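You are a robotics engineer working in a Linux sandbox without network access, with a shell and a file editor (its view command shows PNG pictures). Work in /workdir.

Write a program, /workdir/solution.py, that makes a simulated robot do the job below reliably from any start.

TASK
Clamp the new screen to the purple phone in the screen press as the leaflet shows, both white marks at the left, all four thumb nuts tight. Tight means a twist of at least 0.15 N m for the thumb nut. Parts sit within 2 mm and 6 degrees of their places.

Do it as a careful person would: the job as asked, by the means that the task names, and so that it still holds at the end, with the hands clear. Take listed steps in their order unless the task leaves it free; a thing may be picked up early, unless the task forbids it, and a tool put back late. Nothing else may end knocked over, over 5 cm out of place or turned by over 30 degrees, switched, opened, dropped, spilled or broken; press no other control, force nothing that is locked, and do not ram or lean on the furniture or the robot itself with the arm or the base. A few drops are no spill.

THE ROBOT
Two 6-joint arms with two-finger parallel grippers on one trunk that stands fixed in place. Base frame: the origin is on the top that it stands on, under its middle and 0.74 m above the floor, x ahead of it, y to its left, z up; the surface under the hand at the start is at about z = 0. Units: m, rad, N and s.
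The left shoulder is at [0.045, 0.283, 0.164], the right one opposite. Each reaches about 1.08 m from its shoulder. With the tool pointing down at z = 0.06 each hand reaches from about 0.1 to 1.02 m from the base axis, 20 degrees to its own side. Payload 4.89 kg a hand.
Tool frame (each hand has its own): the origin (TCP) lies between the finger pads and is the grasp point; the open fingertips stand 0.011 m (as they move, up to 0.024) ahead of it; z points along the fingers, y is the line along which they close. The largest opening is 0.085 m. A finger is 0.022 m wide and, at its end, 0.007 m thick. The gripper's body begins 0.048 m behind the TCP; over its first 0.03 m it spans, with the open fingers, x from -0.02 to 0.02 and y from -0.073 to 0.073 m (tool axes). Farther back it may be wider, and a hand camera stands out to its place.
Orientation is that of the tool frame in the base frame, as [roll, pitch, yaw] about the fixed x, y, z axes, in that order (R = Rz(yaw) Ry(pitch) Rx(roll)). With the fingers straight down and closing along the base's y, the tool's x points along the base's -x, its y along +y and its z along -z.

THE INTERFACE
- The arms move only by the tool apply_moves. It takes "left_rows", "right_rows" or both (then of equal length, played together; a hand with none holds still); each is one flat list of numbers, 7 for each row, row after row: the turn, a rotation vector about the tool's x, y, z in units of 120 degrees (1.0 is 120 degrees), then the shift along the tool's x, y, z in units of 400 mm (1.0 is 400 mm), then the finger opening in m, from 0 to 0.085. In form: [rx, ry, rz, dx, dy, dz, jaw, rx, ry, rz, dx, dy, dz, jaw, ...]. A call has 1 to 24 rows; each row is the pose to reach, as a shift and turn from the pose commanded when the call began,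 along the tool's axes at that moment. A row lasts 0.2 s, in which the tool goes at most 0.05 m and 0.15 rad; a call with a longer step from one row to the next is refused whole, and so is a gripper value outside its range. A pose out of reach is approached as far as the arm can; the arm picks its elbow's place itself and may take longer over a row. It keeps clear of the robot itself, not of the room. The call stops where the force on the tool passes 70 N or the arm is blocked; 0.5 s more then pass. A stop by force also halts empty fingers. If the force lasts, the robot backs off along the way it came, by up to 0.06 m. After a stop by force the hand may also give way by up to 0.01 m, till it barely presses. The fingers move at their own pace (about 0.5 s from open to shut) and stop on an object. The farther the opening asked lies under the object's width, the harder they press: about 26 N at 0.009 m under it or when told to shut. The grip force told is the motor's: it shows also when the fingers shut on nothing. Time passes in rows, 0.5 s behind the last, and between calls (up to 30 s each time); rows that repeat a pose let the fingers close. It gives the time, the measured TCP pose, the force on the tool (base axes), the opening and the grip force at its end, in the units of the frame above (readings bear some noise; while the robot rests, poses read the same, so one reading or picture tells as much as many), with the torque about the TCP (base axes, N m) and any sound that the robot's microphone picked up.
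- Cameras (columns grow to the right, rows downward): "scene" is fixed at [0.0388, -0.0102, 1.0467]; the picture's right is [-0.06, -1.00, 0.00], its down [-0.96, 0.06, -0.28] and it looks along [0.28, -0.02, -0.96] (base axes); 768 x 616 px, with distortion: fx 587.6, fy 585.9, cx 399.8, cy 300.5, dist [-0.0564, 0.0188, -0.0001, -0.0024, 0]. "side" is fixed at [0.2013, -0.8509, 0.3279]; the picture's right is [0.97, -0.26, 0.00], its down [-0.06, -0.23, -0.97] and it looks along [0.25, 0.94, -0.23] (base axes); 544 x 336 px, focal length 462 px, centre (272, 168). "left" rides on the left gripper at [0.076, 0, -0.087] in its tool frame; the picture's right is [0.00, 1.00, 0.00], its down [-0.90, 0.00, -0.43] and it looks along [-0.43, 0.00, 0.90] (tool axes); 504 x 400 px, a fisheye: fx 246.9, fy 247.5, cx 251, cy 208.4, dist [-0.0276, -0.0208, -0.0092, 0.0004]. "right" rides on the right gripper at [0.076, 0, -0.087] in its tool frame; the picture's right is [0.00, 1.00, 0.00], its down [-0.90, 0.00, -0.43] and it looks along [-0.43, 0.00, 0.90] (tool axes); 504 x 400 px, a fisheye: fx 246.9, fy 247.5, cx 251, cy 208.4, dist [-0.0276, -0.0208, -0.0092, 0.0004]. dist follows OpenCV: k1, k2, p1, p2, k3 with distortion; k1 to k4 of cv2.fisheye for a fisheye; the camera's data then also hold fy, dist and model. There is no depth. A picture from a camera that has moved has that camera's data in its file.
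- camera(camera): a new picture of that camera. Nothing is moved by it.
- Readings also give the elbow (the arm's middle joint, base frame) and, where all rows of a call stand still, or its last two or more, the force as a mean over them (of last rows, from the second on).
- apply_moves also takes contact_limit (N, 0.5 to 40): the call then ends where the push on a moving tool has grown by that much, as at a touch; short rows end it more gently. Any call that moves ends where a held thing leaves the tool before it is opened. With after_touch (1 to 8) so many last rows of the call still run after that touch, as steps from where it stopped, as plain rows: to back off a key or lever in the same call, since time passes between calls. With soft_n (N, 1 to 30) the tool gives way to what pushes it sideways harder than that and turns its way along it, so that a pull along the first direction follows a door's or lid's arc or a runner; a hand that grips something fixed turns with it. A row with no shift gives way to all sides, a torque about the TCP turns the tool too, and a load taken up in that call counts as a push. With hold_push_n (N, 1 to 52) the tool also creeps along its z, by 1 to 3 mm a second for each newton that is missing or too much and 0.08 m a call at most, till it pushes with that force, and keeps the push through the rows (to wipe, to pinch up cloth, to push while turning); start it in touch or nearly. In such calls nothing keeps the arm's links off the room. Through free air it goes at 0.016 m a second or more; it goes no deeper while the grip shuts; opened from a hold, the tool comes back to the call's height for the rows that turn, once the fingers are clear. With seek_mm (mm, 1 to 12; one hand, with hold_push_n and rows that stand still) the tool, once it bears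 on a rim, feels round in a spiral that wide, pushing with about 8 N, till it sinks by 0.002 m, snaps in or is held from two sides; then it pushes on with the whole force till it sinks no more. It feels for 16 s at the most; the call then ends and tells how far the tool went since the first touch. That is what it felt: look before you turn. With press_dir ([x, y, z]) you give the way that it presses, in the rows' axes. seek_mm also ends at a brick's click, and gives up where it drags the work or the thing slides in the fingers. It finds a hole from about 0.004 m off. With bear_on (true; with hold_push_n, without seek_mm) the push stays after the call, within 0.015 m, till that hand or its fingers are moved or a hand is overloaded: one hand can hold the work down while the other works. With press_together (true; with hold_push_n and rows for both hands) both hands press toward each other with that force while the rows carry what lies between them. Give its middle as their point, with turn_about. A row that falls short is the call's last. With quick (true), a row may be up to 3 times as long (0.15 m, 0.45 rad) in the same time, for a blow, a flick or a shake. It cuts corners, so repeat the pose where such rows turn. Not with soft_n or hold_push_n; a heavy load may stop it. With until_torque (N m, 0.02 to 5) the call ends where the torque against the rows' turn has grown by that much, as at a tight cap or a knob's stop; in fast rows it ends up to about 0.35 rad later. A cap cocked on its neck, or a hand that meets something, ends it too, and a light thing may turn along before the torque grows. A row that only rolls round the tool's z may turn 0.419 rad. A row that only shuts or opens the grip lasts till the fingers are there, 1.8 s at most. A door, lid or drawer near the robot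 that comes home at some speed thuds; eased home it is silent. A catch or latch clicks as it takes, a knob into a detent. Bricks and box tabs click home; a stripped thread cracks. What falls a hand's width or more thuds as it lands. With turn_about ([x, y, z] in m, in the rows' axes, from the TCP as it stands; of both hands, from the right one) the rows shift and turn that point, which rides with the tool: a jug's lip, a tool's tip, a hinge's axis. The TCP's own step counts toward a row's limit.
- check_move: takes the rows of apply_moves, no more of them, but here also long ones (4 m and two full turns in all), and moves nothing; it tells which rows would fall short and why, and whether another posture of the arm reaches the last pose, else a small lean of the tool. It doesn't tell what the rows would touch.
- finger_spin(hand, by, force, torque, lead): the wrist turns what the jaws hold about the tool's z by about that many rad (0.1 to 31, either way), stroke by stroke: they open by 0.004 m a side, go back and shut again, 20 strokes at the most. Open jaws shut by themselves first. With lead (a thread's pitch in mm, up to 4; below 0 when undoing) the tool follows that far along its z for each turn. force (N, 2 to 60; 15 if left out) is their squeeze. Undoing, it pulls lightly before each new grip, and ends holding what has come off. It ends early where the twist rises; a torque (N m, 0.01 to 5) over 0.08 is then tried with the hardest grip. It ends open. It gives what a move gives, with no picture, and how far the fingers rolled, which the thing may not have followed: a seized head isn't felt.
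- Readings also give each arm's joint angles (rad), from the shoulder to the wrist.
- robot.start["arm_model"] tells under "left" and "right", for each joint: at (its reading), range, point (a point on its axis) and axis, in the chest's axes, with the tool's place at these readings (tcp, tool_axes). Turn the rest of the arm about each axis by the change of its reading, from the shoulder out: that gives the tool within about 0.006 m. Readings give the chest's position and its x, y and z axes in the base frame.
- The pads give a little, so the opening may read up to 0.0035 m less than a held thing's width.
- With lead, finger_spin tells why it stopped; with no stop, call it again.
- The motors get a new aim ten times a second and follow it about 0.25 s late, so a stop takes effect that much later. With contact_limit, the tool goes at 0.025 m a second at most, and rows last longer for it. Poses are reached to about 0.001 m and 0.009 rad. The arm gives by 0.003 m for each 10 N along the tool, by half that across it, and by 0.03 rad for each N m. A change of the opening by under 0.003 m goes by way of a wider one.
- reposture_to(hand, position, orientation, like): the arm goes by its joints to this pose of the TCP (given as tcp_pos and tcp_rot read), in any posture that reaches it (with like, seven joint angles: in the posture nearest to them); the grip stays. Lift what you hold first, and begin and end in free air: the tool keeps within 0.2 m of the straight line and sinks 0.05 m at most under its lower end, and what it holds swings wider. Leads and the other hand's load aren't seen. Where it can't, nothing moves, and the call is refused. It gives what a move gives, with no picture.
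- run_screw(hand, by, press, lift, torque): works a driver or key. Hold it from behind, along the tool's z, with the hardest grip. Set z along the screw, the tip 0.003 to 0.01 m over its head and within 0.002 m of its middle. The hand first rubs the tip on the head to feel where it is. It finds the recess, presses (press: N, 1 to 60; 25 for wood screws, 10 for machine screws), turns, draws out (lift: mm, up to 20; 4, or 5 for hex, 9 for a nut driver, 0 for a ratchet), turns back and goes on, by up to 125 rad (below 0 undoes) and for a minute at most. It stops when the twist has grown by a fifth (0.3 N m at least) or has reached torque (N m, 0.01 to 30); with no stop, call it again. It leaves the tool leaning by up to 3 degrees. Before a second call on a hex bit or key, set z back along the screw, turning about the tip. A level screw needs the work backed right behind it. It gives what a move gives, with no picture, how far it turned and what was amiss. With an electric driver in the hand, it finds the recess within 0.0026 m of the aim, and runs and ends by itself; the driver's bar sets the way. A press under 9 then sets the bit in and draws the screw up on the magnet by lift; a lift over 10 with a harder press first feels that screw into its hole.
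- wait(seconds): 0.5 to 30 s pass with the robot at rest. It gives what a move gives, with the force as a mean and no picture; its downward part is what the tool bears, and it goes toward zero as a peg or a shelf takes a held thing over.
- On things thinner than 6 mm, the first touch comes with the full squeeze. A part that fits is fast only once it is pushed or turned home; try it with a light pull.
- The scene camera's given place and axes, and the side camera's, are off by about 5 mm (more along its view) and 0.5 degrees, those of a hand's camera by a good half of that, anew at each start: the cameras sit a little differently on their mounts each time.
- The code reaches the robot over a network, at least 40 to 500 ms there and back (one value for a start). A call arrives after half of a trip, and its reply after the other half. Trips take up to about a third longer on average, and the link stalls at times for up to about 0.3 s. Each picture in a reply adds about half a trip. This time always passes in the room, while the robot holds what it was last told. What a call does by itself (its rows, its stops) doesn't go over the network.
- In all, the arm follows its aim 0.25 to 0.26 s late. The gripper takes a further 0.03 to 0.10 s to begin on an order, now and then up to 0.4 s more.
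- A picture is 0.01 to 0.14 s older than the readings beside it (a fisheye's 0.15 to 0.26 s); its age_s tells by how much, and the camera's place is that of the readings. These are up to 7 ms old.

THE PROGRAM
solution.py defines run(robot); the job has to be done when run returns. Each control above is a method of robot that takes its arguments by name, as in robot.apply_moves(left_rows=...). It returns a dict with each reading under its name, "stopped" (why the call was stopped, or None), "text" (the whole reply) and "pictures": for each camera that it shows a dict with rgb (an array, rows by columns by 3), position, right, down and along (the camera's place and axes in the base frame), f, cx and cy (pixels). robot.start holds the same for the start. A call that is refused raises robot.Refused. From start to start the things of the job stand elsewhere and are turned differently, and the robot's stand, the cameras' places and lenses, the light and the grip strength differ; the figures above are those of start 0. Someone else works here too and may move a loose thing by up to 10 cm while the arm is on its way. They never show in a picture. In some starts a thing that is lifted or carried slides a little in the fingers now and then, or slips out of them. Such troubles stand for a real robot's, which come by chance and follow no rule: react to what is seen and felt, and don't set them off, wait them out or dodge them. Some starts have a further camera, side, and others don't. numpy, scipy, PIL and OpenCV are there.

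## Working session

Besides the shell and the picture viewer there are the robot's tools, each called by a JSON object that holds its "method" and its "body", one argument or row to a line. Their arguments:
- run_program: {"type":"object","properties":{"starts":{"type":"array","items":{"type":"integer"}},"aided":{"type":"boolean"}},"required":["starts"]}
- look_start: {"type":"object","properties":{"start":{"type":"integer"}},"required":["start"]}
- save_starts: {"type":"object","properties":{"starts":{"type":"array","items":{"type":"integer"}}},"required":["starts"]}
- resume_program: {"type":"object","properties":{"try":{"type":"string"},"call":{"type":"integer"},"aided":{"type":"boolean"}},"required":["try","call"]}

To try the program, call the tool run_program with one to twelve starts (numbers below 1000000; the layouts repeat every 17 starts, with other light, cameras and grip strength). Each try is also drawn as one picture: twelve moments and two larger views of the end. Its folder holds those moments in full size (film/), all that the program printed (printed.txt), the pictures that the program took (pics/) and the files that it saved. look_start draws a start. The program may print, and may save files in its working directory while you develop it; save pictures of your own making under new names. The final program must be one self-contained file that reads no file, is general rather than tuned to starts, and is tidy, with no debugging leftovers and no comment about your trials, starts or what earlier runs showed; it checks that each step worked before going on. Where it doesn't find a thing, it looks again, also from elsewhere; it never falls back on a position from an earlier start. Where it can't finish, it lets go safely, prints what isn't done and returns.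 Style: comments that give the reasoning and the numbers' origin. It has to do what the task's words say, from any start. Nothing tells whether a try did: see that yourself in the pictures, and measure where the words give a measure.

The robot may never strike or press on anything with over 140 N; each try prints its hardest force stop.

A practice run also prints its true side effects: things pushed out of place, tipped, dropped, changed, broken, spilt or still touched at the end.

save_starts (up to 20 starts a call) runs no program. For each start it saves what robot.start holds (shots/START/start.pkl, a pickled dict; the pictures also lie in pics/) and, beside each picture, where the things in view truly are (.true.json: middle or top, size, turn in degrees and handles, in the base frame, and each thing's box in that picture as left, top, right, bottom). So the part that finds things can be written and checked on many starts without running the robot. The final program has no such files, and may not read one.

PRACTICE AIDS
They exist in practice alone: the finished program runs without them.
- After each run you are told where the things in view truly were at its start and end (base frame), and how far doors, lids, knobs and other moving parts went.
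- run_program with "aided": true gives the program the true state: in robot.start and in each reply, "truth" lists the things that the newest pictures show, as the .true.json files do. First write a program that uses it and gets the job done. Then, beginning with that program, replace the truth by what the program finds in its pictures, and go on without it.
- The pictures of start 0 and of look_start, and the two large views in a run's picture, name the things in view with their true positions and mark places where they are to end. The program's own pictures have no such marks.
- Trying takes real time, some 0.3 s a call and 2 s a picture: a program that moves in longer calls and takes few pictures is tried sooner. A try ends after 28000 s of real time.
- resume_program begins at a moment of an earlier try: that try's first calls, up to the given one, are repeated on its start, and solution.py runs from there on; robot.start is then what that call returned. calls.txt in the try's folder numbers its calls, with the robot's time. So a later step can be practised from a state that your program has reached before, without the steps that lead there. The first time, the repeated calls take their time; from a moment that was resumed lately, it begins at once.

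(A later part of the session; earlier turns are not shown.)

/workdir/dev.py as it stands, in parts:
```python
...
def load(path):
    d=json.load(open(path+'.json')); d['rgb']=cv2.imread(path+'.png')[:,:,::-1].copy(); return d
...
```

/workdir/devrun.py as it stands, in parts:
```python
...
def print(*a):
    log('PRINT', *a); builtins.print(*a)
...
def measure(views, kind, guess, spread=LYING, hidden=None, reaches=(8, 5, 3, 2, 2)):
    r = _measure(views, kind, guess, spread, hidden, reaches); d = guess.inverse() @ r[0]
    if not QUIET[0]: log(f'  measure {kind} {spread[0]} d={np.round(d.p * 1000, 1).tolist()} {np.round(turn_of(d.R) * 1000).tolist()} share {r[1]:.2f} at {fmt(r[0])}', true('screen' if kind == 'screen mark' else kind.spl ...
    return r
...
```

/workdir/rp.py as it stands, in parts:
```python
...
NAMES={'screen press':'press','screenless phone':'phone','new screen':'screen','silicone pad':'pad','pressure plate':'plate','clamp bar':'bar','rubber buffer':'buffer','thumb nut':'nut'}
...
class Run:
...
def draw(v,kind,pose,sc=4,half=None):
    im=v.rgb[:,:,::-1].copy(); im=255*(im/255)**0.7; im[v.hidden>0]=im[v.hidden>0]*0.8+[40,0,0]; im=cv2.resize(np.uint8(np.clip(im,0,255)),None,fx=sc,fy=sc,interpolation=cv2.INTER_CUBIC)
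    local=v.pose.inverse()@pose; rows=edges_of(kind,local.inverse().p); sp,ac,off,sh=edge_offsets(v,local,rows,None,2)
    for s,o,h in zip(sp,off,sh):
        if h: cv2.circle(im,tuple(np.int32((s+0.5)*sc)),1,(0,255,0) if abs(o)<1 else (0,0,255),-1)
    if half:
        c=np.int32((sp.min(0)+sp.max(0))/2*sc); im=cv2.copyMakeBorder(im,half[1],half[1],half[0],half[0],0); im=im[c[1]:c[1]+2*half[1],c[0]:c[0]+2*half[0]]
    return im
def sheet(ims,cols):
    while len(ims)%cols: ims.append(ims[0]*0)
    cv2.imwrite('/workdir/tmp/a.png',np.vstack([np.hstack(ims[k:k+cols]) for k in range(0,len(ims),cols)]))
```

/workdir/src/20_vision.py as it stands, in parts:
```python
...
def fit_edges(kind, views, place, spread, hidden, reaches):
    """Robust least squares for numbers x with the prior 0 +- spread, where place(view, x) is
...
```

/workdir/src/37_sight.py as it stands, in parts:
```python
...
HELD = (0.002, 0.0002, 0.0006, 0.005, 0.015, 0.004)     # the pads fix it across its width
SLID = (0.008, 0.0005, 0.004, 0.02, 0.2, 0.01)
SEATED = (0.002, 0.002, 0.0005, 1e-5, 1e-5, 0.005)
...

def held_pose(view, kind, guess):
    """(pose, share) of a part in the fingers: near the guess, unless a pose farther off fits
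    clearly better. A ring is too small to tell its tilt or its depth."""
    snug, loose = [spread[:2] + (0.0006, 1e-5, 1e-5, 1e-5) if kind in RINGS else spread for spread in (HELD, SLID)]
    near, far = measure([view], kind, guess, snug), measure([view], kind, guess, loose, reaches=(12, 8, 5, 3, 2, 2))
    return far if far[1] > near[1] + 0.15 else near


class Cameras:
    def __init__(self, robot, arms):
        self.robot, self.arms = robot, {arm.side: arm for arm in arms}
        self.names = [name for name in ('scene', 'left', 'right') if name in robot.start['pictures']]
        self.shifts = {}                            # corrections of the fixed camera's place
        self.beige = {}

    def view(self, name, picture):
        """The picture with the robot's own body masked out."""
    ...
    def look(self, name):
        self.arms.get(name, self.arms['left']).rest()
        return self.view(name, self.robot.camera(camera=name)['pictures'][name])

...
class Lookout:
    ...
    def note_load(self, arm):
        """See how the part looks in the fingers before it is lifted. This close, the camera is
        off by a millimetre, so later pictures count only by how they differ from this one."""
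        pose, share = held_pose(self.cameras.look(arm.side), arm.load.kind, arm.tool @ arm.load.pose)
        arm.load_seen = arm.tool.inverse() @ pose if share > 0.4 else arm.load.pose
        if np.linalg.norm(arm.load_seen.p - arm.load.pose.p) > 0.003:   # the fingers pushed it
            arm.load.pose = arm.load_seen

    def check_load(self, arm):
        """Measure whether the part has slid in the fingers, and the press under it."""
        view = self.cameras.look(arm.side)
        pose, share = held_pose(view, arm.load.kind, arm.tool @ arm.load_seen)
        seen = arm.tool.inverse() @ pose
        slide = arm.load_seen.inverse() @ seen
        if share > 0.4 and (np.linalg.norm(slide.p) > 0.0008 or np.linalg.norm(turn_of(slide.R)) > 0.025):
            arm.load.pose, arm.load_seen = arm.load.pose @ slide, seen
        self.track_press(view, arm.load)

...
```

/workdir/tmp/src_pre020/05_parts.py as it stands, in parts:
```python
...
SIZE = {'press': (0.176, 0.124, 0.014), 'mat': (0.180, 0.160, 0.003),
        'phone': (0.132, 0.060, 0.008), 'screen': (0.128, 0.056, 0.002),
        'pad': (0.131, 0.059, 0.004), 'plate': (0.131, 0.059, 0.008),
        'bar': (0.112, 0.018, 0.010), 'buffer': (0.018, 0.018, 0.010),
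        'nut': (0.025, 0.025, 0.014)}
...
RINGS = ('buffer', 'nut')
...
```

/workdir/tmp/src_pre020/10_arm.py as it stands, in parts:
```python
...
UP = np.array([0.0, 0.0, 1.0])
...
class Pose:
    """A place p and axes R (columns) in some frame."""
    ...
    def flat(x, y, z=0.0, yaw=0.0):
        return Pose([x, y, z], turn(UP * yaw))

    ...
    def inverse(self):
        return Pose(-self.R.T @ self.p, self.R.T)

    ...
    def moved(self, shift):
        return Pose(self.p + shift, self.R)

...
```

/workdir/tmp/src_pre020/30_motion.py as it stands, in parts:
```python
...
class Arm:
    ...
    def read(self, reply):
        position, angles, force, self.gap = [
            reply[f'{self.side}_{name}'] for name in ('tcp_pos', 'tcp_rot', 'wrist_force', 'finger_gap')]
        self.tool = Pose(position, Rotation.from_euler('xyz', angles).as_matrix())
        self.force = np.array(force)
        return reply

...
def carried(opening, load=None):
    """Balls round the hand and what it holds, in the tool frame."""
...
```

```bash
cd /workdir; cat src/30_motion.py
```

```text
# --------------------------------------------------------------------------------------
# Moving one arm
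# --------------------------------------------------------------------------------------
OPEN = 0.085
CAMERA_AXIS = np.array([-0.43, 0.0, 0.9028])
CAMERA_MOUNT = Pose([0.0762, 0, -0.0867], np.array([[0, 1, 0], np.cross(CAMERA_AXIS, [0, 1, 0]), CAMERA_AXIS]).T)


class Arm:
    def __init__(self, robot, side):
        self.robot, self.side, self.link = robot, side, Linkage(side)
        self.mount = CAMERA_MOUNT
        self.opening = OPEN                         # as last ordered
        self.out = UP                               # the way back from where it has gone down
        self.load = None                            # the held part, in the tool frame
        self.load_seen = None                       # its pose there as the camera gave it
        self.read(robot.start)

    def read(self, reply):
        position, angles, force, self.gap = [
            reply[f'{self.side}_{name}'] for name in ('tcp_pos', 'tcp_rot', 'wrist_force', 'finger_gap')]
        self.tool = Pose(position, Rotation.from_euler('xyz', angles).as_matrix())
        self.force = np.array(force)
        return reply

    @property
    def config(self):
        return self.link.config(self.tool)

    @property
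    def holding(self):
        return self.gap > 0.004

    def play(self, poses, **options):
        """One row for each pose. Rows count from the measured pose, so each call also takes out
        what the joints' friction left over from the last one. Tells why it stopped, if it did."""
        rows = []
        for pose in poses:
            step = self.tool.inverse() @ pose
            rows += [*turn_of(step.R) / np.radians(120), *step.p / 0.4, self.opening]
        rows = {self.side + '_rows': [float(value) for value in rows]}
        stopped = self.read(self.robot.apply_moves(**rows, **options))['stopped']
        if self.load and not self.holding:
            raise Trouble(f'the {self.load.kind} slipped out of the fingers')
        return stopped

    def slide(self, goal, stride=0.02, **options):
        """A short way in a straight line."""
        shift, spin = goal.p - self.tool.p, turn_of(self.tool.R.T @ goal.R)
        count = int(min(24, max(np.linalg.norm(shift) / stride, np.linalg.norm(spin) / 0.1) + 1))
        return self.play([Pose(self.tool.p + shift * s, self.tool.R @ turn(spin * s))
                          for s in np.arange(1, count + 1) / count], **options)

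    def settle(self, goal, within=0.0007):
        """The joints stick, leaving up to 6 mm after a move; a few corrections leave under 1 mm."""
        for gain in (1.0, 0.8, 0.7, 0.6) + (0.8, 0.6) * 3 * (within < 0.0006):
            level = abs((self.tool.p - goal.p)[2]) < max(within, 0.001)
            if level and self.tool.apart(goal) < within and np.abs(turn_of(self.tool.R.T @ goal.R)).max() < 0.01:
                break
            self.slide(self.towards(goal, gain))

    def towards(self, goal, gain=1.0):
        """The aim for a correction. The wrist's joints move in jumps of 0.009 rad, so asking
        for less than half of that would only make them hunt."""
        miss = self.tool.inverse() @ goal
        spin = turn_of(miss.R)
        return self.tool.nudged(gain * np.r_[miss.p, spin * (np.abs(spin) > 0.006)])

    def set_jaws(self, opening):
        self.opening = opening
        self.play([self.tool] * 2)

    def rest(self):
        """Half a second at rest, which outlasts a picture's age. Gives the mean force."""
        self.read(self.robot.wait(seconds=0.5))
        return self.force


# --------------------------------------------------------------------------------------
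# Keeping clear of the room, the trunk and the other arm
# --------------------------------------------------------------------------------------
TRAVEL = 0.115                  # TCP height at which fingers and load clear the finished press
FLOOR = 0.074                   # nothing of the hand or its load dips under this on the way
# The robot refuses poses whose balls come nearer than about this to its own links, its
# other arm and its trunk. The last margin covers the furniture's uncertain place.
OWN_GAP, ARM_GAP, TRUNK_GAP, ROOM_GAP = 0.040, 0.045, 0.012, 0.008
STRIDES = np.array([0.5, 1.0, 1.0, 0.2, 0.2, 0.06])  # what a change of configuration costs


def upright(roll):
    """Waypoints: configurations with the fingers down, to pass through or to wait in."""
    return corners(np.arange(-1.75, 2.0, 0.35), (0.16, 0.26, 0.38, 0.52), (0.22, 0.34, 0.48, 0.64),
                   [0], [np.pi / 2], [roll])


def carried(opening, load=None):
    """Balls round the hand and what it holds, in the tool frame."""
    if load is None:
        return hand_balls(opening)
    length, width, height = SIZE[load.kind]
    spots = load.pose.out(corners(np.linspace(-0.5, 0.5, 5) * (length - 0.008),
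                                  np.array([-0.5, 0.5]) * (width - 0.008), [height / 2]))
    return np.vstack([hand_balls(opening), np.c_[spots, np.full(len(spots), 0.007)]])


class Planner:
    def __init__(self, bench, arms):
        self.bench, self.arms = bench, arms

    def other(self, arm):
        return self.arms[arm is self.arms[0]]

    @staticmethod
    def hand(arm):
        return carried(arm.gap if arm.load else arm.opening, arm.load)

    def body(self, arm):
        centres, radii = arm.link.balls(arm.config, self.hand(arm))
        return centres[0], radii

    def margins(self, arm, configs, hand, both=False):
        """Per configuration, the room left beyond the margins: to the robot itself and to the
        furniture. Unless `both`, the other arm is taken to be out of the way, but for its foot."""
        configs = np.atleast_2d(configs)
        allowed = np.isfinite(configs).all(1)
        configs = np.nan_to_num(configs)
        centres, radii = arm.link.balls(configs, hand)
        others, other_radii = self.body(self.other(arm))
        count = None if both else Linkage.FOOT
        moving, outer, inner = slice(Linkage.FOOT, None), slice(Linkage.OUTER, None), slice(Linkage.INNER)
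        links = slice(Linkage.INNER, -len(hand))
        own = [ball_gap(centres[:, outer], radii[outer], centres[:, inner], radii[inner]) - OWN_GAP,
               ball_gap(centres, radii, others[:count], other_radii[:count]) - ARM_GAP,
               ball_gap(centres, radii, TRUNK[:, :3], TRUNK[:, 3]) - TRUNK_GAP]
        room = [(box.distance(centres[:, moving]) - radii[moving]).min(1) - ROOM_GAP for box in self.bench.furniture]
        room.append((centres[:, links, 2] - radii[links]).min(1) - FLOOR)
        return np.min(own, 0), np.where(allowed & arm.link.in_range(configs), np.min(room, 0), -1.0)

    def slack(self, arm, configs, hand, both=False):
        return np.minimum(*self.margins(arm, configs, hand, both))

    def cost(self, arm, poses, opening, gap=np.inf, load=None):
        """How awkward it is to work at these tool poses, where the hand has that gap to the low
        things; infinite if it can't be done. The weights make a close shave by 5 mm count as
        much as a lean of a radian or a long way round."""
        configs = np.array([arm.link.config(pose) for pose in poses])
        own, room = self.margins(arm, configs, carried(opening, load))
        # The robot guards against touching itself, so there a near miss is worth a last try.
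        if min(room.min(), own.min() + 0.012, own[-1]) < 0:
            return np.inf
        slack = min(own.min(), room.min())
        across = (poses[0].p * arm.link.mirror)[1]              # into the other arm's half
        return (30 * max(0.025 - slack, 0) + 200 * (max(-slack, 0) + max(0.004 - gap, 0))
                + np.arccos(min(-poses[0].R[2, 2], 1)) + 3 * max(across - 0.12, 0)
                + 0.4 * np.linalg.norm((configs[-1] - arm.config) * STRIDES))

    @staticmethod
    def line(arm, start, end):
        """Configurations along a straight line, a row apart: 0.04 m and 0.13 rad at most."""
        count = 1
        while True:
            configs = np.linspace(start, end, count + 1)
            places, axes = arm.link.frames(configs)[-2:]
            turns = np.arccos(np.clip(((axes[1:] * axes[:-1]).sum((1, 2)) - 1) / 2, -1, 1))
            excess = max(np.linalg.norm(np.diff(places, axis=0), axis=1).max() / 0.04, turns.max() / 0.13)
            if excess <= 1:
                return configs
            count = int(count * excess) + 1

    def passable(self, arm, start, end, hand, both):
        configs = self.line(arm, start, end)
        configs = np.linspace(start, end, 2 * len(configs) - 1)
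        slack = self.slack(arm, configs, hand, both)
        places, axes = arm.link.frames(configs)[-2:]
        lowest = (places[:, 2:] + axes[:, 2] @ hand[:, :3].T - hand[:, 3]).min(1)
        # On its way the hand strays by some 8 mm, but a tight start or goal must be left or reached.
        return (slack.min() > min(0.012, slack[0], slack[-1]) - 0.002
                and lowest.min() > min(FLOOR, lowest[0] - 0.002))

    def route(self, arm, goal, both):
        """Configurations to pass on the way to the configuration `goal`, or None. The shortest
        way in hops between waypoints is checked, a blocked hop struck out, and so on."""
        start, hand = arm.config, self.hand(arm)
        if self.slack(arm, goal, hand, both)[0] < 0:
            return None
        if self.passable(arm, start, goal, hand, both):
            return [start, goal]
        near = corners((-0.2, 0, 0.2), (-0.07, 0, 0.07), (0, 0.08), [0], [0], [0])
        nodes = np.vstack([start + near, goal + near, upright(start[5]), upright(goal[5])])
        nodes = np.vstack([start, goal, nodes[self.slack(arm, nodes, hand, both) > 0.015]])
        lengths = np.linalg.norm((nodes[:, None] - nodes) * STRIDES, axis=-1)
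        lengths += 3 * lengths ** 2 + 0.04
        verdicts = {(0, 1): False}

        def clear(i, j):
            if (i, j) not in verdicts:
                verdicts[i, j] = self.passable(arm, nodes[i], nodes[j], hand, both)
            return verdicts[i, j]

        for _ in range(120):
            total, before = dijkstra(lengths, indices=0, return_predecessors=True)
            if np.isinf(total[1]):
                break
            path = [1]
            while path[0]:
                path.insert(0, before[path[0]])
            blocked = next((hop for hop in zip(path, path[1:]) if not clear(*hop)), None)
            if blocked is None:
                short = [0]
                while short[-1] != 1:
                    short.append(next(j for j in path[::-1] if j != short[-1] and clear(short[-1], j)))
                return nodes[short]
            lengths[blocked] = 0
        return None

    def follow(self, arm, route):
        """Leg by leg, so that the motors' lag cuts no corner."""
        for end in route[1:]:
            while True:
                configs = self.line(arm, arm.config, end)[1:]
                poses = [arm.link.pose(config) for config in configs[:22]]     # under half a turn a call
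                stopped = arm.play(poses)
                if stopped or np.linalg.norm(arm.tool.p - poses[-1].p) > 0.02:
                    raise Trouble(f'the {arm.side} arm fell short on its way ({stopped or "out of reach"})')
                if len(configs) <= 22:
                    break

    def refuges(self, arm, centres, radii):
        """Up to four waypoints well away from these balls, best first; none if the arm is so
        already. Its shoulder can't get far, so there a small gap has to do."""
        hand = self.hand(arm)
        spots = upright(arm.config[5])
        spots = np.vstack([arm.config, spots[self.slack(arm, spots, hand) > 0.02]])
        own, own_radii = arm.link.balls(spots, hand)
        inner, outer = slice(Linkage.FOOT, Linkage.INNER), slice(Linkage.INNER, None)
        near, far = np.array([[ball_gap(balls[None, some], own_radii[some], centres, radii)[0]
                               for some in (inner, outer)] for balls in own]).T
        if near[0] > 0.065 and far[0] > 0.09:
            return []
        merit = (np.minimum(far, 0.22) + 8 * np.minimum(np.minimum(near, far), 0.07)
                 - 0.12 * np.linalg.norm((spots - spots[0]) * STRIDES, axis=1))
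        return [spots[k] for k in np.argsort(-merit)[:4] if merit[k] > merit[0] + 0.01]

    def stand_aside(self, arm, centres, radii):
        """Take an arm away from these balls. False if all ways are blocked."""
        spots = self.refuges(arm, centres, radii)
        for spot in spots:
            route = self.route(arm, spot, True)
            if route is not None:
                self.follow(arm, route)
                return True
        return not spots

    def swept(self, arm, route, then=()):
        """The balls of an arm all along a route and at some further tool poses."""
        configs = [np.linspace(a, b, 4)[1:] for a, b in zip(route, route[1:])] + [arm.link.config(p) for p in then]
        centres, radii = arm.link.balls(np.vstack(configs), self.hand(arm))
        return centres.reshape(-1, 3), np.tile(radii, len(centres))

    def travel(self, arm, pose, then=()):
        """Take an arm to a tool pose, after clearing the other from its way and from the
        poses that it will work at `then`."""
        goal, other = arm.link.config(pose), self.other(arm)
        route = self.route(arm, goal, False)
        if route is not None:
            needed = self.swept(arm, route, then)
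            if not self.stand_aside(other, *needed):        # then this arm has to give way first
                self.stand_aside(arm, *self.swept(other, [other.config, self.refuges(other, *needed)[0]]))
                self.stand_aside(other, *needed)
            route = self.route(arm, goal, True)
        if route is None:
            raise Trouble(f'no clear way for the {arm.side} arm')
        self.follow(arm, route)
```

```bash
cd /workdir; cat src/35_grips.py; cat slides.py; ls runs | tail -40
```

```text
# --------------------------------------------------------------------------------------
# Choosing grips
# --------------------------------------------------------------------------------------
# Height of the shut fingertips over a part's underside: low enough to hold it well, high
# enough to clear what it is set on. The tips are rounded off over 2 mm, so they hold the 2 mm
# screen safely only from below its underside, which its riser allows.
TIP_HEIGHT = {'phone': 0.0015, 'screen': -0.002, 'pad': 0.0, 'plate': 0.0015,
              'bar': 0.0025, 'buffer': 0.0025, 'nut': 0.003}
SPARE = 0.014                   # of opening: 7 mm on each side of a part
LEANS = (0.0, 0.3, -0.3, 0.55, -0.55, 0.8, -0.8)
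# With the tips on the bench, the camera comes near it at the first lean, the wrist at the
# second, and a knuckle at this roll.
LEAN_RANGE, MOST_ROLL = (-0.8, 0.92), 0.75
# Places (x, y, and depth behind the tip) on a finger's pad by which an askew part may be held.
PAD_SPOTS = corners((0, -0.005, 0.005, -0.009, 0.009), [0], (0.007, 0.004, 0.0015))

# A way to take a part. `hold` is the tool's pose in the part's frame, `out` the direction from
# which the hand comes. A grip isn't direct where it can't bring the part to a seat, so that the
# part has to be set down and taken anew.
Grip = namedtuple('Grip', 'cost arm hold out opening direct')
NO_GRIP = Grip(np.inf, None, None, None, None, False)


def opening_for(kind):
    return SIZE[kind][1] + SPARE


def span(kind, hold):
    """A part's size between the fingers: its width, or its height if held by its faces."""
    return SIZE[kind][2 if abs(hold.R[2, 1]) > 0.7 else 1]


def leans_for(part):
    """Upright fingertips slide over a screen that has fallen flat; their sharp corners bite."""
    return LEANS[3:] if part.kind == 'screen' and part.pose.p[2] < RISER[2] - 0.003 else LEANS


def holds(kind, lean):
    """Holds of a part that lies flat, across its width. A leaning finger holds by its lower
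    corner. A bar is light enough to be taken off its middle."""
    headings = np.arange(16) * np.pi / 8 if kind in RINGS else (0, np.pi)
    corner = [-0.007 * np.sign(lean), 0, tip_reach(SIZE[kind][1])]
    height = max(TIP_HEIGHT[kind], -0.0005) + 0.004 * abs(np.sin(lean)) if lean else TIP_HEIGHT[kind]
    for heading, x in itertools.product(headings, (0, 0.025, -0.025) if kind == 'bar' else [0]):
        axes = tool_axes(heading, lean)
        yield Pose([x, 0, height] - axes @ corner, axes)


def askew_axes(part):
    """Tool axes whose closing line runs across a part's width or its faces, and is nearer to
    level than to upright."""
    _, across, up = part.pose.R.T
    lines = [across]
    if part.kind in RINGS:
        level = across if abs(up[2]) > 0.99 else np.cross(UP, up) / np.linalg.norm(np.cross(UP, up))
        lines = [turn(up * k * np.pi / 8) @ level for k in range(8)]
    for line, sign, lean in itertools.product(lines + [up], (1, -1), (0, 0.35, -0.35, 0.7) + LEAN_RANGE):
        x, y, z = sign * line
        if abs(z) < 0.72:
            yield tool_axes(np.arctan2(x, -y), lean, -np.arcsin(z))


def righting(kind, up):
    """(tilt left over, lean, roll) of the tool's attitude that brings a held part nearest to
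    upright; `up` is that part's z axis in the tool frame."""
    options = []
    for x, y, z in [up] if kind in MARKED + ('nut',) else [up, -up]:
        lean = np.clip(np.arctan2(x, -z), *LEAN_RANGE) * (abs(y) < 0.7)
        roll = np.clip(-np.arctan2(y, np.hypot(x, z)), -MOST_ROLL, MOST_ROLL)
        options.append((np.arccos(np.clip(tool_axes(0, lean, roll)[2] @ [x, y, z], -1, 1)), lean, roll))
    return min(options)


def alike(kind, pose):
    """The poses in which a part is as good as in this one."""
    count = 12 if kind in RINGS else 1 if kind in MARKED else 2
    return [pose @ Pose.flat(0, 0, 0, 2 * np.pi * k / count) for k in range(count)]


def steepest(axes):
    """The direction nearest to straight up in which open fingers slide off a part."""
    direction = UP - axes[2, 1] * axes[:, 1]
    return direction / np.linalg.norm(direction)


def headroom(pose, load=None):
    """How far the tool is under the height at which it travels; a tilted load may hang low."""
    balls = carried(0.07, load)
    return max(TRAVEL - pose.p[2], FLOOR + 0.012 - (pose.out(balls[:, :3])[:, 2] - balls[:, 3]).min())


def way_up(pose, direction=UP, load=None):
    """Poses from this one along a direction up to the travelling height."""
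    length = max(headroom(pose, load), 0.02) / direction[2]
    return [pose.moved(direction * length * share) for share in (0, 0.3, 0.65, 1)]


def all_round(pose):
    """A tool pose at other turns about its own axis, as when it spins a nut."""
    return [pose @ Pose.flat(0, 0, 0, angle) for angle in (-np.pi / 2, np.pi / 2, np.pi)]


def hand_gap(places, axes, opening, boxes):
    """For each place of the TCP, the least gap between the hand and these boxes."""
    hand = hand_balls(opening)
    balls = places[..., None, :] + hand[:, :3] @ axes.T
    near = [box for box in boxes if box.distance(places).min() < 0.17]
    return np.min([box.distance(balls) - hand[:, 3] for box in near] or [np.ones(balls.shape[:-1])], (0, -1))


class Chooser:
    """Picks the arm and the tool poses that leave the most room."""

    def __init__(self, bench, planner):
        self.bench, self.planner = bench, planner
        self.failed = []                            # (arm, tool pose) of grips that didn't work

    def above(self, foot, but=None):
        """The low things that fingers could meet beside a part standing at this height."""
        return [box for box in self.bench.low_things(but) if box.top > foot + 0.0025]

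    def failures(self, arm, pose):
        return sum(other is arm and tried.apart(pose) < 0.02 and np.linalg.norm(turn_of(tried.R.T @ pose.R)) < 0.5
                   for other, tried in self.failed)

    def pick_cost(self, arm, part, hold, low):
        pose, opening = part.pose @ hold, opening_for(part.kind)
        gap = hand_gap(pose.p, pose.R, opening, low)
        if part.examined and gap < -0.001:
            return np.inf
        return (self.planner.cost(arm, way_up(pose, -pose.R[:, 2]), opening, gap) + self.failures(arm, pose)
                + 20 * abs(hold.p[0]) * (part.kind == 'bar'))

    def place_cost(self, arm, load, pose, low):
        tool, opening = pose @ load.pose.inverse(), span(load.kind, load.pose.inverse()) + SPARE
        return self.planner.cost(arm, way_up(tool, UP, load), opening, hand_gap(tool.p, tool.R, opening, low), load)

    def placing(self, arm, load, seats):
        """(cost, seat) of the best of these places for a held part."""
        options = [(np.inf, None)]
        for seat in seats:
            low = self.above(seat.p[2])
            options += [(self.place_cost(arm, load, pose, low), pose) for pose in alike(load.kind, seat)]
        return min(options, key=lambda option: option[0])

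    def picking(self, part, seats, choices=None):
        """The best grip of a part that lies flat, with one of the first so many leans."""
        best, low, level = NO_GRIP, self.above(part.pose.p[2], part), not self.bench.straddles(part)
        for lean, arm in itertools.product(leans_for(part)[:choices], self.planner.arms):
            if abs(lean) > best.cost:
                break
            options = sorted(((self.pick_cost(arm, part, hold, low), hold) for hold in holds(part.kind, lean)),
                             key=lambda option: option[0])
            for cost, hold in options[:1 if part.kind in RINGS else None]:
                if cost < best.cost:
                    # A nut can only be spun upright, and a tilted part would jam on its stud.
                    square = level and (part.kind != 'nut' or lean == 0)
                    onward = self.placing(arm, Part(part.kind, hold.inverse()), seats)[0] if square else np.inf
                    if cost + min(onward, 3) < best.cost:
                        out = -part.pose.R @ hold.R[:, 2]
                        best = Grip(cost + min(onward, 3), arm, hold, out, opening_for(part.kind), onward < 3)
        return best

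    def rescuing(self, part):
        """The best grip of a part that lies askew or in a tight place: clear of all around it,
        well on the pads, near the part's middle, and leaning so that the wrist can right it."""
        kind, centre = part.kind, middle(part.kind, part.pose)
        things = self.bench.low_things(part) + [Box(self.bench.frame, (-1, 1), (-1, 1), (-1, 0))]
        itself = [part.box] * (kind not in RINGS)
        along = np.repeat([0] if kind in RINGS else np.linspace(-0.045, 0.045, 7), len(PAD_SPOTS))
        pads = np.resize(PAD_SPOTS, (len(along), 3))
        best = NO_GRIP
        for axes in askew_axes(part):
            size, out = span(kind, part.pose.inverse() @ Pose(centre.p, axes)), steepest(axes)
            tilt = righting(kind, axes.T @ centre.R[:, 2])[0]
            places = centre.out(np.outer(along, [1, 0, 0])) + (pads * [-1, 1, 1] - [0, 0, tip_reach(size)]) @ axes.T
            # A slab that is turned over ends on its far end, and must not fall against the hand.
            wanted = -0.045 * np.sign(axes[:, 2] @ centre.R[:, 0]) * (kind in SLABS and tilt > 0.8)
            weakness = 60 * abs(pads[:, 0]) + 150 * (0.007 - pads[:, 2]) + (60 if wanted else 12) * abs(along - wanted)
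            shut = hand_gap(places, axes, size, things)
            for spare in (SPARE, SPARE / 2):
                way = places + np.linspace(0, 0.045, 6)[:, None, None] * out
                gaps = np.minimum(hand_gap(way, axes, size + spare, things + itself).min(0), shut)
                # A part that is let go past the upright falls back as it was.
                costs = (weakness + 3 * tilt + 2 * (tilt > 1.5) + 50 * (SPARE - spare)
                         + np.where(gaps < -0.002, np.inf, 200 * np.maximum(0.002 - gaps, 0)))
                pose = Pose(places[costs.argmin()], axes)
                for arm in self.planner.arms if costs.min() < best.cost else ():
                    cost = costs.min() + self.failures(arm, pose) + self.planner.cost(arm, way_up(pose, out), size + spare)
                    if cost < best.cost:
                        best = Grip(cost, arm, part.pose.inverse() @ pose, out, size + spare, False)
        return best

    def dragging(self, part):
        """(arm, tool pose, shift) for pulling a part that can't be gripped into the open, with the
        shut fingertips on its top; or None. Neither it nor the hand should meet anything."""
        (length, width, height), centre = SIZE[part.kind], middle(part.kind, part.pose)
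        things = self.bench.low_things(part)
        body = corners(np.linspace(-0.5, 0.5, 9) * length, np.linspace(-0.45, 0.45, 4) * width, [0])
        body = centre.out(body[outside(body[:, 0], body[:, 1], part.kind) < 0])
        angles, shares = np.arange(16) * np.pi / 8, np.linspace(0, 1, 7)[:, None, None]
        shifts = np.vstack([np.c_[np.cos(angles), np.sin(angles), 0 * angles] * d for d in (0.03, 0.06, 0.09, 0.12)])
        ways = body[:, None, None] + shares * shifts
        rubbing = np.any([box.distance(ways) < 0 for box in things], 0).mean((0, 1))
        room = np.min([box.distance(ways[:, -1] * [1, 1, 0]) for box in things[2:] + self.bench.furniture], (0, 1))
        costs = 100 * rubbing + 150 * np.maximum(0.02 - room, 0) + 8 * np.linalg.norm(shifts, axis=1)
        rise = min(height / 2 / max(abs(centre.R[2, 2]), 1e-3), width / 2)
        touches = centre.out(np.outer((0, 0.25, -0.25), [length * (part.kind not in RINGS), 0, 0])) + rise * UP
        best = (np.inf, None)
        for k, arm, heading, lean in itertools.product(np.argsort(costs)[:5], self.planner.arms,
                                                       np.arange(4) * np.pi / 2, (0, 0.35, -0.35)):
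            axes = tool_axes(centre.yaw + heading, lean)
            places = touches - axes[:, 2] * tip_reach(0)
            gaps = hand_gap(places + shares * shifts[k], axes, 0.0, things).min(0)
            extra = costs[k] + 300 * np.maximum(-gaps, 0) + 10 * np.linalg.norm(touches - touches[0], axis=1)
            pose = Pose(places[extra.argmin()], axes)
            if extra.min() + abs(lean) < best[0]:
                cost = (extra.min() + self.failures(arm, pose)
                        + self.planner.cost(arm, [pose.moved(shifts[k])] + way_up(pose), 0.0))
                best = min(best, (cost, (arm, pose, shifts[k])), key=lambda option: option[0])
        return best[1]

    def resting_place(self, arm, seats):
        """(release, rest): the pose at which the arm lets its load go, as nearly upright as the
        wrist allows, and the one in which it should come to lie. From there some arm can take it
        upright to a seat. An upright slab goes on a free riser, anything else on a bare spot."""
        bench, load, length = self.bench, arm.load, SIZE[arm.load.kind][0]
        tilt, lean, roll = righting(load.kind, load.pose.R[:, 2])
        hand = hand_balls(span(load.kind, load.pose.inverse()) + SPARE)
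        xs, ys = bench.region()
        spots = corners(np.arange(xs[0] + 0.15, xs[1], 0.025), np.arange(*ys, 0.025), [0])
        room = np.min([box.distance(spots) for box in bench.low_things() + bench.furniture], 0)
        spots = spots[room > length / 2 + 0.025]
        order = np.linalg.norm(spots - bench.press.p, axis=1) + 0.5 * np.linalg.norm(spots - arm.tool.p, axis=1)
        # (spot, how much lower the ground is under the fingers, headings of the tool, extra cost)
        places = [(spot + RISER[2] * UP, RISER[2] - SIZE['mat'][2], (-np.pi / 2, np.pi / 2), 0.0)
                  for spot in sorted(bench.risers, key=lambda spot: np.linalg.norm(spot - arm.tool.p))
                  if load.kind in SLABS and tilt < 0.1 and all(part.box.distance(spot) > 0.035 for part in bench.loose)]
        places += [(spot, 0.0, np.arange(8) * np.pi / 4, 2.0 * bool(places)) for spot in spots[np.argsort(order)[:180:3]]]
        best = (np.inf, None, None)
        for spot, below, headings, extra in places:
            if best[0] < extra + 1.5 + np.hypot(lean, roll):
                break
            options, low = [], self.above(spot[2])
            for heading in headings:
                axes = tool_axes(heading, lean, roll)
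                held = Part(load.kind, Pose([0, 0, 0], axes) @ load.pose)
                lowest = min(held.box.corners[:, 2].min(), (hand[:, :3] @ axes[2] - hand[:, 3]).min() + below - 0.001)
                # Let go at a tilt, a long part comes down about its lower end.
                ends = held.box.centre.p - held.pose.R[:, 2] * length / 2 * np.tan(min(tilt, 1.6) / 2)
                release = held.pose.moved(spot - [*ends[:2], lowest])
                options.append((extra + self.place_cost(arm, load, release, low), release))
            cost, release = min(options, key=lambda option: option[0])
            if cost < best[0]:
                rest = Pose.flat(*spot, np.arctan2(-release.R[0, 1], release.R[1, 1]))
                onward = self.picking(Part(load.kind, rest), seats, 1)
                if onward.direct and cost + onward.cost < best[0]:
                    best = (cost + onward.cost, release, rest)
        return best[1:]

    def viewpoints(self, point, distance, arms):
        """(cost, arm, tool pose) with the point that far along the tool's axis, best first."""
        options = []
        for arm, heading, lean in itertools.product(arms, np.arange(8) * np.pi / 4, (0.0, 0.35, -0.35, 0.7)):
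            axes = tool_axes(heading, lean)
            pose = Pose(point - axes[:, 2] * distance / np.cos(lean), axes)
            options.append((self.planner.cost(arm, [pose], OPEN), arm, pose))
        return sorted((option for option in options if np.isfinite(option[0])), key=lambda option: option[0])

    def stations(self, spot, arm):
        """(cost, arm, tool pose) for views of a spot on the bench from up to three sides."""
        chosen = []
        for option in self.viewpoints(np.r_[spot[:2], 0.02], 0.10, [arm]):
            if len(chosen) < 3 and all(abs(wrap(option[2].yaw - pose.yaw)) > 1.3 for _, _, pose in chosen):
                chosen.append(option)
        return chosen
# true pose of the held part in the tool frame at each picture
import sys,pickle,numpy as np,glob
from scipy.spatial.transform import Rotation as Rot
np.set_printoptions(precision=1,suppress=True)
for d in sorted(glob.glob(f'runs/{sys.argv[1]}*')):
    P=pickle.load(open(d+'/pics.pkl','rb')); ref=None; out=[]
    for i,(n,cam,o,c,t) in enumerate(P):
        if cam=='scene' or not t: continue
        if o[cam+'_finger_force']<10 or o[cam+'_finger_gap']<.01: ref=None; continue
        p=np.array(o[cam+'_tcp_pos']); R=Rot.from_euler('xyz',o[cam+'_tcp_rot']).as_matrix()
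        th=min([x for x in t if x['name']!='screen press'],key=lambda x:np.linalg.norm(x['centre']-p-R[:,2]*.02)); l=R.T@(th['centre']-p)*1000
        if ref is None: ref=l; t0=th['tilt']
        elif np.abs(l-ref).max()>1.9 or abs(th['tilt']-t0)>2: out.append(f"{th['name'][-6:]}#{n} {l-ref} tilt {th['tilt']}")
    print(d[5:],'; '.join(out))
016_start0
017_start0
018_start1
018_start14
018_start2
018_start3
018_start4
018_start7
019_start10
019_start11
019_start12
019_start13
019_start5
019_start9
020_start5
020_start9
021_start10
021_start11
021_start12
021_start13
021_start14
021_start15
022_start11
022_start12
022_start15
022_start2
023_start0
023_start11
023_start12
023_start15
023_start2
023_start3
024_start15
024_start2
024_start61
024_start62
024_start63
024_start64
024_start66
024_start67
```

```bash
cd /workdir; export OMP_NUM_THREADS=1; for p in 018 019 021 024; do timeout 200 python3 slides.py $p; done
```

```text
018_start1 
018_start14 
018_start2 
018_start3 ne pad#113 [ 0.2  0.6 -0.2] tilt 0
018_start4  plate#126 [ 0.  -0.4  4.4] tilt 0;  plate#129 [ 0.2 -0.3  3.8] tilt 1
018_start7  phone#35 [-0.1 -0.8 -0. ] tilt 5;  phone#38 [ 0.5 -0.7 -0.5] tilt 3;  phone#45 [-0.2 -0.5 -0.1] tilt 5;  phone#48 [-0.  -0.5 -0.6] tilt 3;  plate#198 [ 0.2  0.4 -0.3] tilt 1;  plate#201 [ 0.   0.8 -0.3] tilt 1
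019_start10 
019_start11 
019_start12 
019_start13 
019_start5 
019_start9 
021_start10 
021_start11 
021_start12 
021_start13 
021_start14  phone#37 [ 0.  -0.   4.7] tilt 1;  phone#40 [ 0.2 -0.4  5.2] tilt 0; mp bar#214 [0.2 0.  5.1] tilt 0
021_start15 
024_start15 
024_start2 
024_start61 
024_start62 mb nut#510 [-1.1  0.6 -4. ] tilt 0
024_start63 mp bar#148 [ 0.5 -0.5  3.2] tilt 0; mb nut#335 [ 0.6 -0.  -5.2] tilt 0; mb nut#541 [ 0.9 -0.1 -0.7] tilt 5; mb nut#548 [ 0.7  0.2 -0.5] tilt 4; mb nut#641 [ 0.1 -0.3 -0.7] tilt 4
024_start64 
024_start66 
024_start67 mp bar#190 [ 1.2 -0.7  3. ] tilt 0
```

```bash
cd /workdir; cp -r src tmp/src_024; python3 - <<'E'
import re
p='src/37_sight.py'; s=open(p).read()
old=s[s.index("def held_pose(view, kind, guess):"):s.index("class Cameras:")]
new='''def held_pose(view, kind, guess, carried):
    """(pose, share) of a part in the fingers: near the guess, unless a pose farther off fits
    clearly better. A ring is too small to tell its tilt, or a shift along the fingers from one
    across them. So it is sought across them after they have shut, which may push it that way,
    and along them after it has been carried."""
    def fit(spread, reaches):
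        if kind not in RINGS:
            return measure([view], kind, guess, spread, reaches=reaches)
        spread = (0.0004, spread[1], spread[0]) if carried else (*spread[:2], 0.0006)
        x, share = fit_edges(kind, [view], lambda _, x: view.pose.inverse() @ guess.moved(view.tool.R @ x),
                             spread, None, reaches)
        return guess.moved(view.tool.R @ x), share

    near, far = fit(HELD, (8, 5, 3, 2, 2)), fit(SLID, (12, 8, 5, 3, 2, 2))
    return far if far[1] > near[1] + 0.15 else near


'''
s=s.replace(old,new)
s=s.replace("held_pose(self.cameras.look(arm.side), arm.load.kind, arm.tool @ arm.load.pose)","held_pose(self.cameras.look(arm.side), arm.load.kind, arm.tool @ arm.load.pose, False)")
s=s.replace("held_pose(view, arm.load.kind, arm.tool @ arm.load_seen)","held_pose(view, arm.load.kind, arm.tool @ arm.load_seen, True)")
open(p,'w').write(s)
E
cat > t11.py <<'E'
exec(open('/workdir/rp.py').read())
from scipy.spatial.transform import Rotation as Rot
res=[]
for name in sys.argv[1:]:
    r=Run(name); ref=None
    for i,(n,cam,o,c,t) in enumerate(r.P):
        if cam=='scene' or not t: continue
        if o[cam+'_finger_force']<10 or not .01<o[cam+'_finger_gap']<.027: ref=None; continue
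        p=np.array(o[cam+'_tcp_pos']); Rm=Rot.from_euler('xyz',o[cam+'_tcp_rot']).as_matrix()
        th=min([x for x in t if x['name']!='screen press'],key=lambda x:np.linalg.norm(x['centre']-p-Rm[:,2]*.02)); kind=NAMES.get(th['name'])
        if kind not in RINGS: continue
        v=r.view(i); tr=Pose.flat(*(th['centre']-UP*SIZE[kind][2]/2), v.tool.yaw); loc=v.tool.inverse()@tr
        if ref is None:
            pose,sh=held_pose(v,kind,tr,False); ref=(v.tool.inverse()@pose,loc); continue
        true=loc.p-ref[1].p; row=[]
        for dz in (0,-.005,-.003,.003,.005):
            g=ref[0].moved([0,0,true[2]-dz])
            pose,sh=held_pose(v,kind,v.tool@g,True); e=(v.tool.inverse()@pose).p-ref[0].p-true
            row.append((e*1000,sh)); res.append((kind=='nut',dz,*(e*1000),sh))
        bad=max(abs(e[2]) for e,_ in row)>1.5 or max(abs(e[0]) for e,_ in row)>1 or min(s for _,s in row)<.45
        if bad or abs(true[2])>.002: print(name,i,kind,'true',true*1000,' | '.join(f'{e[0]:.1f} {e[2]:.1f} s{s:.2f}' for e,s in row))
res=np.array(res)
for k in (0,1):
    for dz in (0,-.005,-.003,.003,.005):
        a=res[(res[:,0]==k)&(res[:,1]==dz)]; print('nut' if k else 'buf',dz,len(a),'rms',np.sqrt((a[:,2:5]**2).mean(0)),'max',np.abs(a[:,2:5]).max(0),'min share',a[:,5].min().round(2))
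E
export OMP_NUM_THREADS=1; timeout 560 python3 t11.py 024_start61 024_start62 024_start63 024_start64 024_start66 024_start67
```

```text
024_start61 37 buffer true [-0.   -0.52  0.1 ] 0.0 0.2 s0.46 | -0.2 0.7 s0.46 | -0.1 0.6 s0.46 | 0.1 -0.1 s0.46 | 0.2 -0.2 s0.43
024_start61 41 buffer true [0.02 0.15 0.6 ] -0.1 -0.1 s0.63 | -0.1 -0.1 s0.63 | -0.2 0.3 s0.44 | 0.0 -0.6 s0.59 | -0.1 -0.3 s0.63
024_start61 45 buffer true [-0.96 -0.63  0.51] 1.0 0.2 s0.61 | 0.7 0.7 s0.61 | 0.8 0.5 s0.61 | 1.1 -0.1 s0.61 | 1.2 -0.3 s0.64
024_start61 49 buffer true [-0.41  0.41  0.7 ] 0.4 -0.2 s0.57 | 0.2 1.0 s0.43 | 0.3 0.7 s0.43 | 0.5 -1.2 s0.52 | 0.6 -1.8 s0.48
024_start62 94 nut true [-1.16  0.56 -4.  ] 1.0 0.1 s0.98 | 0.8 0.4 s0.98 | 0.9 0.3 s0.98 | 1.1 -0.2 s0.98 | 1.2 -0.3 s0.98
024_start63 37 buffer true [-0.24 -0.07  0.8 ] 0.2 0.1 s0.60 | -0.0 0.7 s0.64 | 0.1 0.4 s0.60 | 0.3 -0.4 s0.60 | 0.5 -1.1 s0.44
024_start63 45 buffer true [-0.31 -0.3  -0.7 ] 0.3 1.0 s0.71 | 0.1 1.6 s0.75 | 0.2 1.4 s0.75 | 0.5 0.6 s0.71 | 0.6 0.4 s0.67
024_start63 61 nut true [ 0.58 -0.02 -5.2 ] -0.6 0.2 s0.93 | -0.8 0.6 s0.89 | -0.7 0.4 s0.91 | -0.5 0.0 s0.93 | -0.4 -0.1 s0.93
024_start63 91 nut true [ 0.9  -0.06 -0.7 ] -1.0 1.1 s0.86 | -1.2 1.4 s0.82 | -1.1 1.3 s0.84 | -0.8 0.8 s0.86 | -0.7 0.6 s0.86
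024_start64 41 buffer true [ 0.25  0.03 -0.2 ] -0.2 1.6 s0.89 | -0.4 2.0 s0.81 | -0.3 1.8 s0.89 | -0.0 1.3 s0.89 | 0.0 1.2 s0.89
buf 0 24 rms [0.36 0.51 0.53] max [0.97 1.19 1.56] min share 0.46
buf -0.005 24 rms [0.33 0.5  0.91] max [0.83 1.21 1.96] min share 0.43
buf -0.003 24 rms [0.32 0.5  0.73] max [0.83 1.21 1.81] min share 0.43
buf 0.003 24 rms [0.43 0.51 0.6 ] max [1.1  1.2  1.32] min share 0.46
buf 0.005 24 rms [0.47 0.52 0.77] max [1.19 1.21 1.84] min share 0.43
nut 0 40 rms [0.45 0.35 0.45] max [0.99 0.8  1.06] min share 0.57
nut -0.005 40 rms [0.47 0.35 0.68] max [1.18 0.81 1.45] min share 0.57
nut -0.003 40 rms [0.45 0.35 0.57] max [1.09 0.8  1.31] min share 0.57
nut 0.003 40 rms [0.48 0.35 0.41] max [1.12 0.8  0.84] min share 0.57
nut 0.005 40 rms [0.52 0.35 0.45] max [1.21 0.81 1.07] min share 0.57
```

```bash
cd /workdir; for s in 61 62 63 66; do echo == $s; grep -E "seated .*nut|spin |lower .*|feel " runs/024_start$s/log.txt | sed 's/([0-9.]*s)//' | awk '/seated.*nut/||/spin/||/lower/||/feel/' | tail -n +11 | head -24 | tr '\n' ';' | cut -c1-1500; echo; done
```

```text
== 61
  lower  5.4 miss [-0.3, 0.1, 5.4];  spin  (26.0, 0.07) -> 26.00 False;  seated  nut [0.4, 0.2, 2.3] share 0.89;  lower  5.5 miss [0.3, -0.1, 5.5];  spin  (26.0, 0.07) -> 26.01 False;  seated  nut [0.3, -0.3, 1.7] share 0.91;  lower  5.4 miss [0.2, 0.3, 5.4];  spin  (26.0, 0.07) -> 26.01 False;  seated  nut [0.3, 0.2, 1.5] share 0.88;  lower  5.3 miss [0.2, 0.3, 5.3];  spin  (26.0, 0.07) -> 26.01 False;  seated  nut [-0.1, 0.2, 1.1] share 0.86;  seated  nut [0.1, 0.1, 1.2] share 0.83;  spin  (18, 0.07) -> 13.60 True;  seated  nut [0.4, 0.5, 1.4] share 0.92;  spin  (18, 0.07) -> 10.91 True;  seated  nut [0.2, 0.4, 1.9] share 0.98;  spin  (18, 0.07) -> 10.07 True;  seated  nut [0.5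, -0.2, 2.1] share 0.83;  spin  (18, 0.07) -> 12.27 True;  seated  nut [-0.1, -0.5, -0.4] share 0.86;  spin  (18, 0.14) -> 0.04 True;  seated  nut [0.3, 0.1, 0.9] share 0.75;  spin  (18, 0.14) -> 0.04 True;

== 62
  lower  -1.1 miss [0.4, 0.3, -1.1];  lower  -0.6 miss [0.2, -0.2, -0.6];  lower  5.4 miss [-0.3, 0.4, 5.4];  spin  (26.0, 0.07) -> 26.01 False;  seated  nut [0.7, -0.1, 1.8] share 0.81;  lower  4.6 miss [0.3, 0.2, 4.6];  spin  (26.0, 0.07) -> 26.01 False;  seated  nut [-0.1, 0.2, 1.9] share 0.92;  lower  5.6 miss [-0.5, 0.2, 5.6];  spin  (26.0, 0.07) -> 26.01 False;  seated  nut [0.3, -0.2, 1.2] share 0.77;  lower  4.0 miss [0.6, 0.2, 4.0];  spin  (26.0, 0.07) -> 26.01 False;  seated  nut [0.4, 0.2, 2.5] share 0.89;  seated  nut [0.3, 0.3, 2.4] share 0.83;  spin  (18, 0.07) -> 14.70 True;  seated  nut [-0.4, 0.0, 1.8] share 0.89;  spin  (18, 0.07) -> 11.57 True;  seated  nut [-0.1, 0.4, 1.9] share 0.98;  spin  (18, 0.07) -> 10.72 True;  seated  nut [0.6, -0.1, 2.1] share 0.67;  spin  (18, 0.07) -> 11.87 True;  seated  nut [-0.5, 0.0, 0.4] share 0.80;  spin  (18, 0.14) -> 0.04 True;

== 63
  lower  -1.0 miss [0.4, -0.2, -1.0];  lower  5.4 miss [-0.3, -0.6, 5.4];  spin  (26.0, 0.07) -> 26.01 False;  seated  nut [0.1, 0.4, 2.1] share 0.83;  lower  5.3 miss [-0.1, 0.4, 5.3];  spin  (26.0, 0.07) -> 26.01 False;  seated  nut [-0.3, 0.3, 2.0] share 0.92;  lower  4.4 miss [0.6, -0.4, 4.4];  lower  5.5 miss [-0.1, 0.2, 5.5];  spin  (26.0, 0.07) -> 26.01 False;  seated  nut [-0.0, 0.2, 1.6] share 0.84;  seated  nut [0.0, 0.3, 1.8] share 0.86;  spin  (18, 0.07) -> 12.90 True;  seated  nut [-0.0, 0.2, 1.6] share 0.91;  spin  (18, 0.07) -> 17.99 False;  seated  nut [0.7, 0.3, -0.5] share 0.75;  spin  (18, 0.07) -> 2.97 True;  seated  nut [0.2, 0.5, 1.8] share 0.94;  spin  (18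, 0.07) -> 10.73 True;  seated  nut [-0.3, -0.3, -1.0] share 0.34;  seated  nut [1.7, -1.1, 0.9] share 0.26 multi;  seated  nut [0.4, -0.2, -2.4] share 0.26 multi;  seated  nut [0.4, -0.3, -3.0] share 0.25 multi;  lower  11.2 miss [-0.4, 0.1, 11.2];

== 66
  lower  4.6 miss [-0.1, 0.5, 4.6];  spin  (26.0, 0.07) -> 26.01 False;  seated  nut [0.3, 0.1, 2.3] share 0.88;  lower  5.0 miss [-0.1, -0.3, 5.0];  spin  (26.0, 0.07) -> 26.01 False;  seated  nut [-0.3, 0.0, 1.6] share 0.86;  lower  5.2 miss [0.2, -0.1, 5.2];  spin  (26.0, 0.07) -> 26.01 False;  seated  nut [-0.1, 0.1, 1.6] share 0.94;  lower  4.7 miss [-0.4, 0.2, 4.7];  spin  (26.0, 0.07) -> 26.01 False;  seated  nut [0.1, 0.1, 2.0] share 0.86;  seated  nut [0.0, 0.2, 2.2] share 0.80;  spin  (18, 0.07) -> 14.73 True;  seated  nut [-0.2, 0.0, 1.8] share 0.89;  spin  (18, 0.07) -> 11.55 True;  seated  nut [-0.1, 0.2, 1.9] share 0.95;  spin  (18, 0.07) -> 10.05 True;  seated  nut [0.4, 0.1, 1.9] share 0.73;  spin  (18, 0.07) -> 12.04 True;  seated  nut [-0.2, 0.2, -0.4] share 0.83;  spin  (18, 0.14) -> 0.04 True;  seated  nut [0.0, 0.1, 0.2] share 0.88;  spin  (18, 0.14) -> 0.04 True;
```

```bash
cd /workdir; grep -hE "seated .*buffer" runs/024_start6*/log.txt runs/02[13]_*/log.txt runs/019*/log.txt | sed 's/.*share //' | sort -n | tr '\n' ' '; echo; grep -hE "seated .*nut" runs/024_start6*/log.txt | sed 's/.*share //' | sort -n | head -30 | tr '\n' ' '; echo;  for k in phone screen pad plate bar; do echo $k; grep -hE "seated .* $k " runs/024_start6*/log.txt runs/02[13]_*/log.txt runs/019*/log.txt | sed 's/.*share //' | sort -n | tr '\n' ' '; echo; done
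```

```text
0.00 multi 0.00 multi 0.00 multi 0.00 multi 0.00 multi 0.00 multi 0.00 multi 0.00 multi 0.00 multi 0.00 multi 0.00 multi 0.00 multi 0.00 multi 0.00 multi 0.00 multi 0.00 multi 0.00 multi 0.00 multi 0.00 multi 0.00 multi 0.00 multi 0.00 multi 0.00 multi 0.00 multi 0.00 multi 0.00 multi 0.00 multi 0.00 multi 0.00 multi 0.52 0.52 0.52 0.56 0.60 0.65 0.65 0.67 0.67 0.69 0.69 0.71 0.71 0.73 0.77 0.79 0.79 0.79 0.81 0.81 0.85 0.88 0.90 0.90 0.94 0.94 0.96 1.00 
0.20 0.21 multi 0.22 multi 0.25 multi 0.25 multi 0.26 multi 0.26 multi 0.27 multi 0.28 multi 0.34 0.66 0.67 0.69 0.69 0.72 0.72 0.72 0.73 0.75 0.75 0.75 0.75 0.75 0.77 0.77 0.78 0.78 0.78 0.78 0.78 
phone
0.00 multi 0.00 multi 0.00 multi 0.02 multi 0.03 multi 0.10 0.11 multi 0.13 0.14 0.14 0.14 0.14 0.15 0.15 0.15 0.16 multi 0.17 0.17 0.18 0.19 0.20 0.67 multi 0.78 multi 0.92 multi 0.93 multi 0.94 multi 0.95 0.95 0.97 multi 0.99 1.00 1.00 1.00 1.00 1.00 1.00 1.00 1.00 1.00 
screen
0.00 multi 0.00 multi 0.00 multi 0.00 multi 0.00 multi 0.00 multi 0.00 multi 0.00 multi 0.00 multi 0.00 multi 0.00 multi 0.00 multi 0.00 multi 0.00 multi 1.00 1.00 1.00 1.00 1.00 1.00 1.00 1.00 1.00 1.00 1.00 1.00 1.00 1.00 
pad
0.98 1.00 1.00 1.00 1.00 1.00 1.00 
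plate
0.77 0.81 0.82 0.83 0.85 0.87 0.87 
bar
0.92 0.93 0.93 0.93 0.93 0.95 0.95 0.95 0.97 0.97 0.97 0.97 0.97 1.00 
```

```bash
cd /workdir; grep -hE "seated .*nut" runs/01[89]*/log.txt runs/021*/log.txt | head -20; grep -B6 -E "seated .*buffer.*share 0.5" runs/024_start6*/log.txt | grep -E "camera|seated"
```

```text
  seated (0.0s) nut [0.1, 0.2, 5.4] share 0.94
  seated (0.0s) nut [-0.2, 0.2, 5.4] share 1.00
  seated (0.0s) nut [-0.4, 0.1, 5.0] share 0.98
  seated (0.0s) nut [-0.2, 0.6, 5.3] share 0.92
runs/024_start62/log.txt-#243 camera right pic 47
runs/024_start62/log.txt:  seated (0.0s) buffer [-0.2, -0.9, -0.0] share 0.52
runs/024_start66/log.txt-#198 camera right pic 38
runs/024_start66/log.txt:  seated (0.0s) buffer [0.6, 0.2, 0.0] share 0.52
```

```bash
cd /workdir; cat > t12.py <<'E'
exec(open('/workdir/rp.py').read())
ims=[]
for name,i in (('024_start62',47),('024_start66',38),('024_start61',37)):
    r=Run(name); v=r.view(i); t=r.true(i,'buffer',v.tool.p)
    p,s=measure([v],'buffer',t,SEATED,reaches=(5,3,2,2)); print(s,(p.p-t.p)*1000)
    ims.append(draw(v,'buffer',p,8,(240,240)))
sheet(ims,3)
E
python3 t12.py
```

```text
0.5208333333333334 [-0.79  0.38 -0.  ]
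0.5416666666666666 [ 0.68 -1.05  0.  ]
0.5625 [ 1.69 -1.3   0.03]
```

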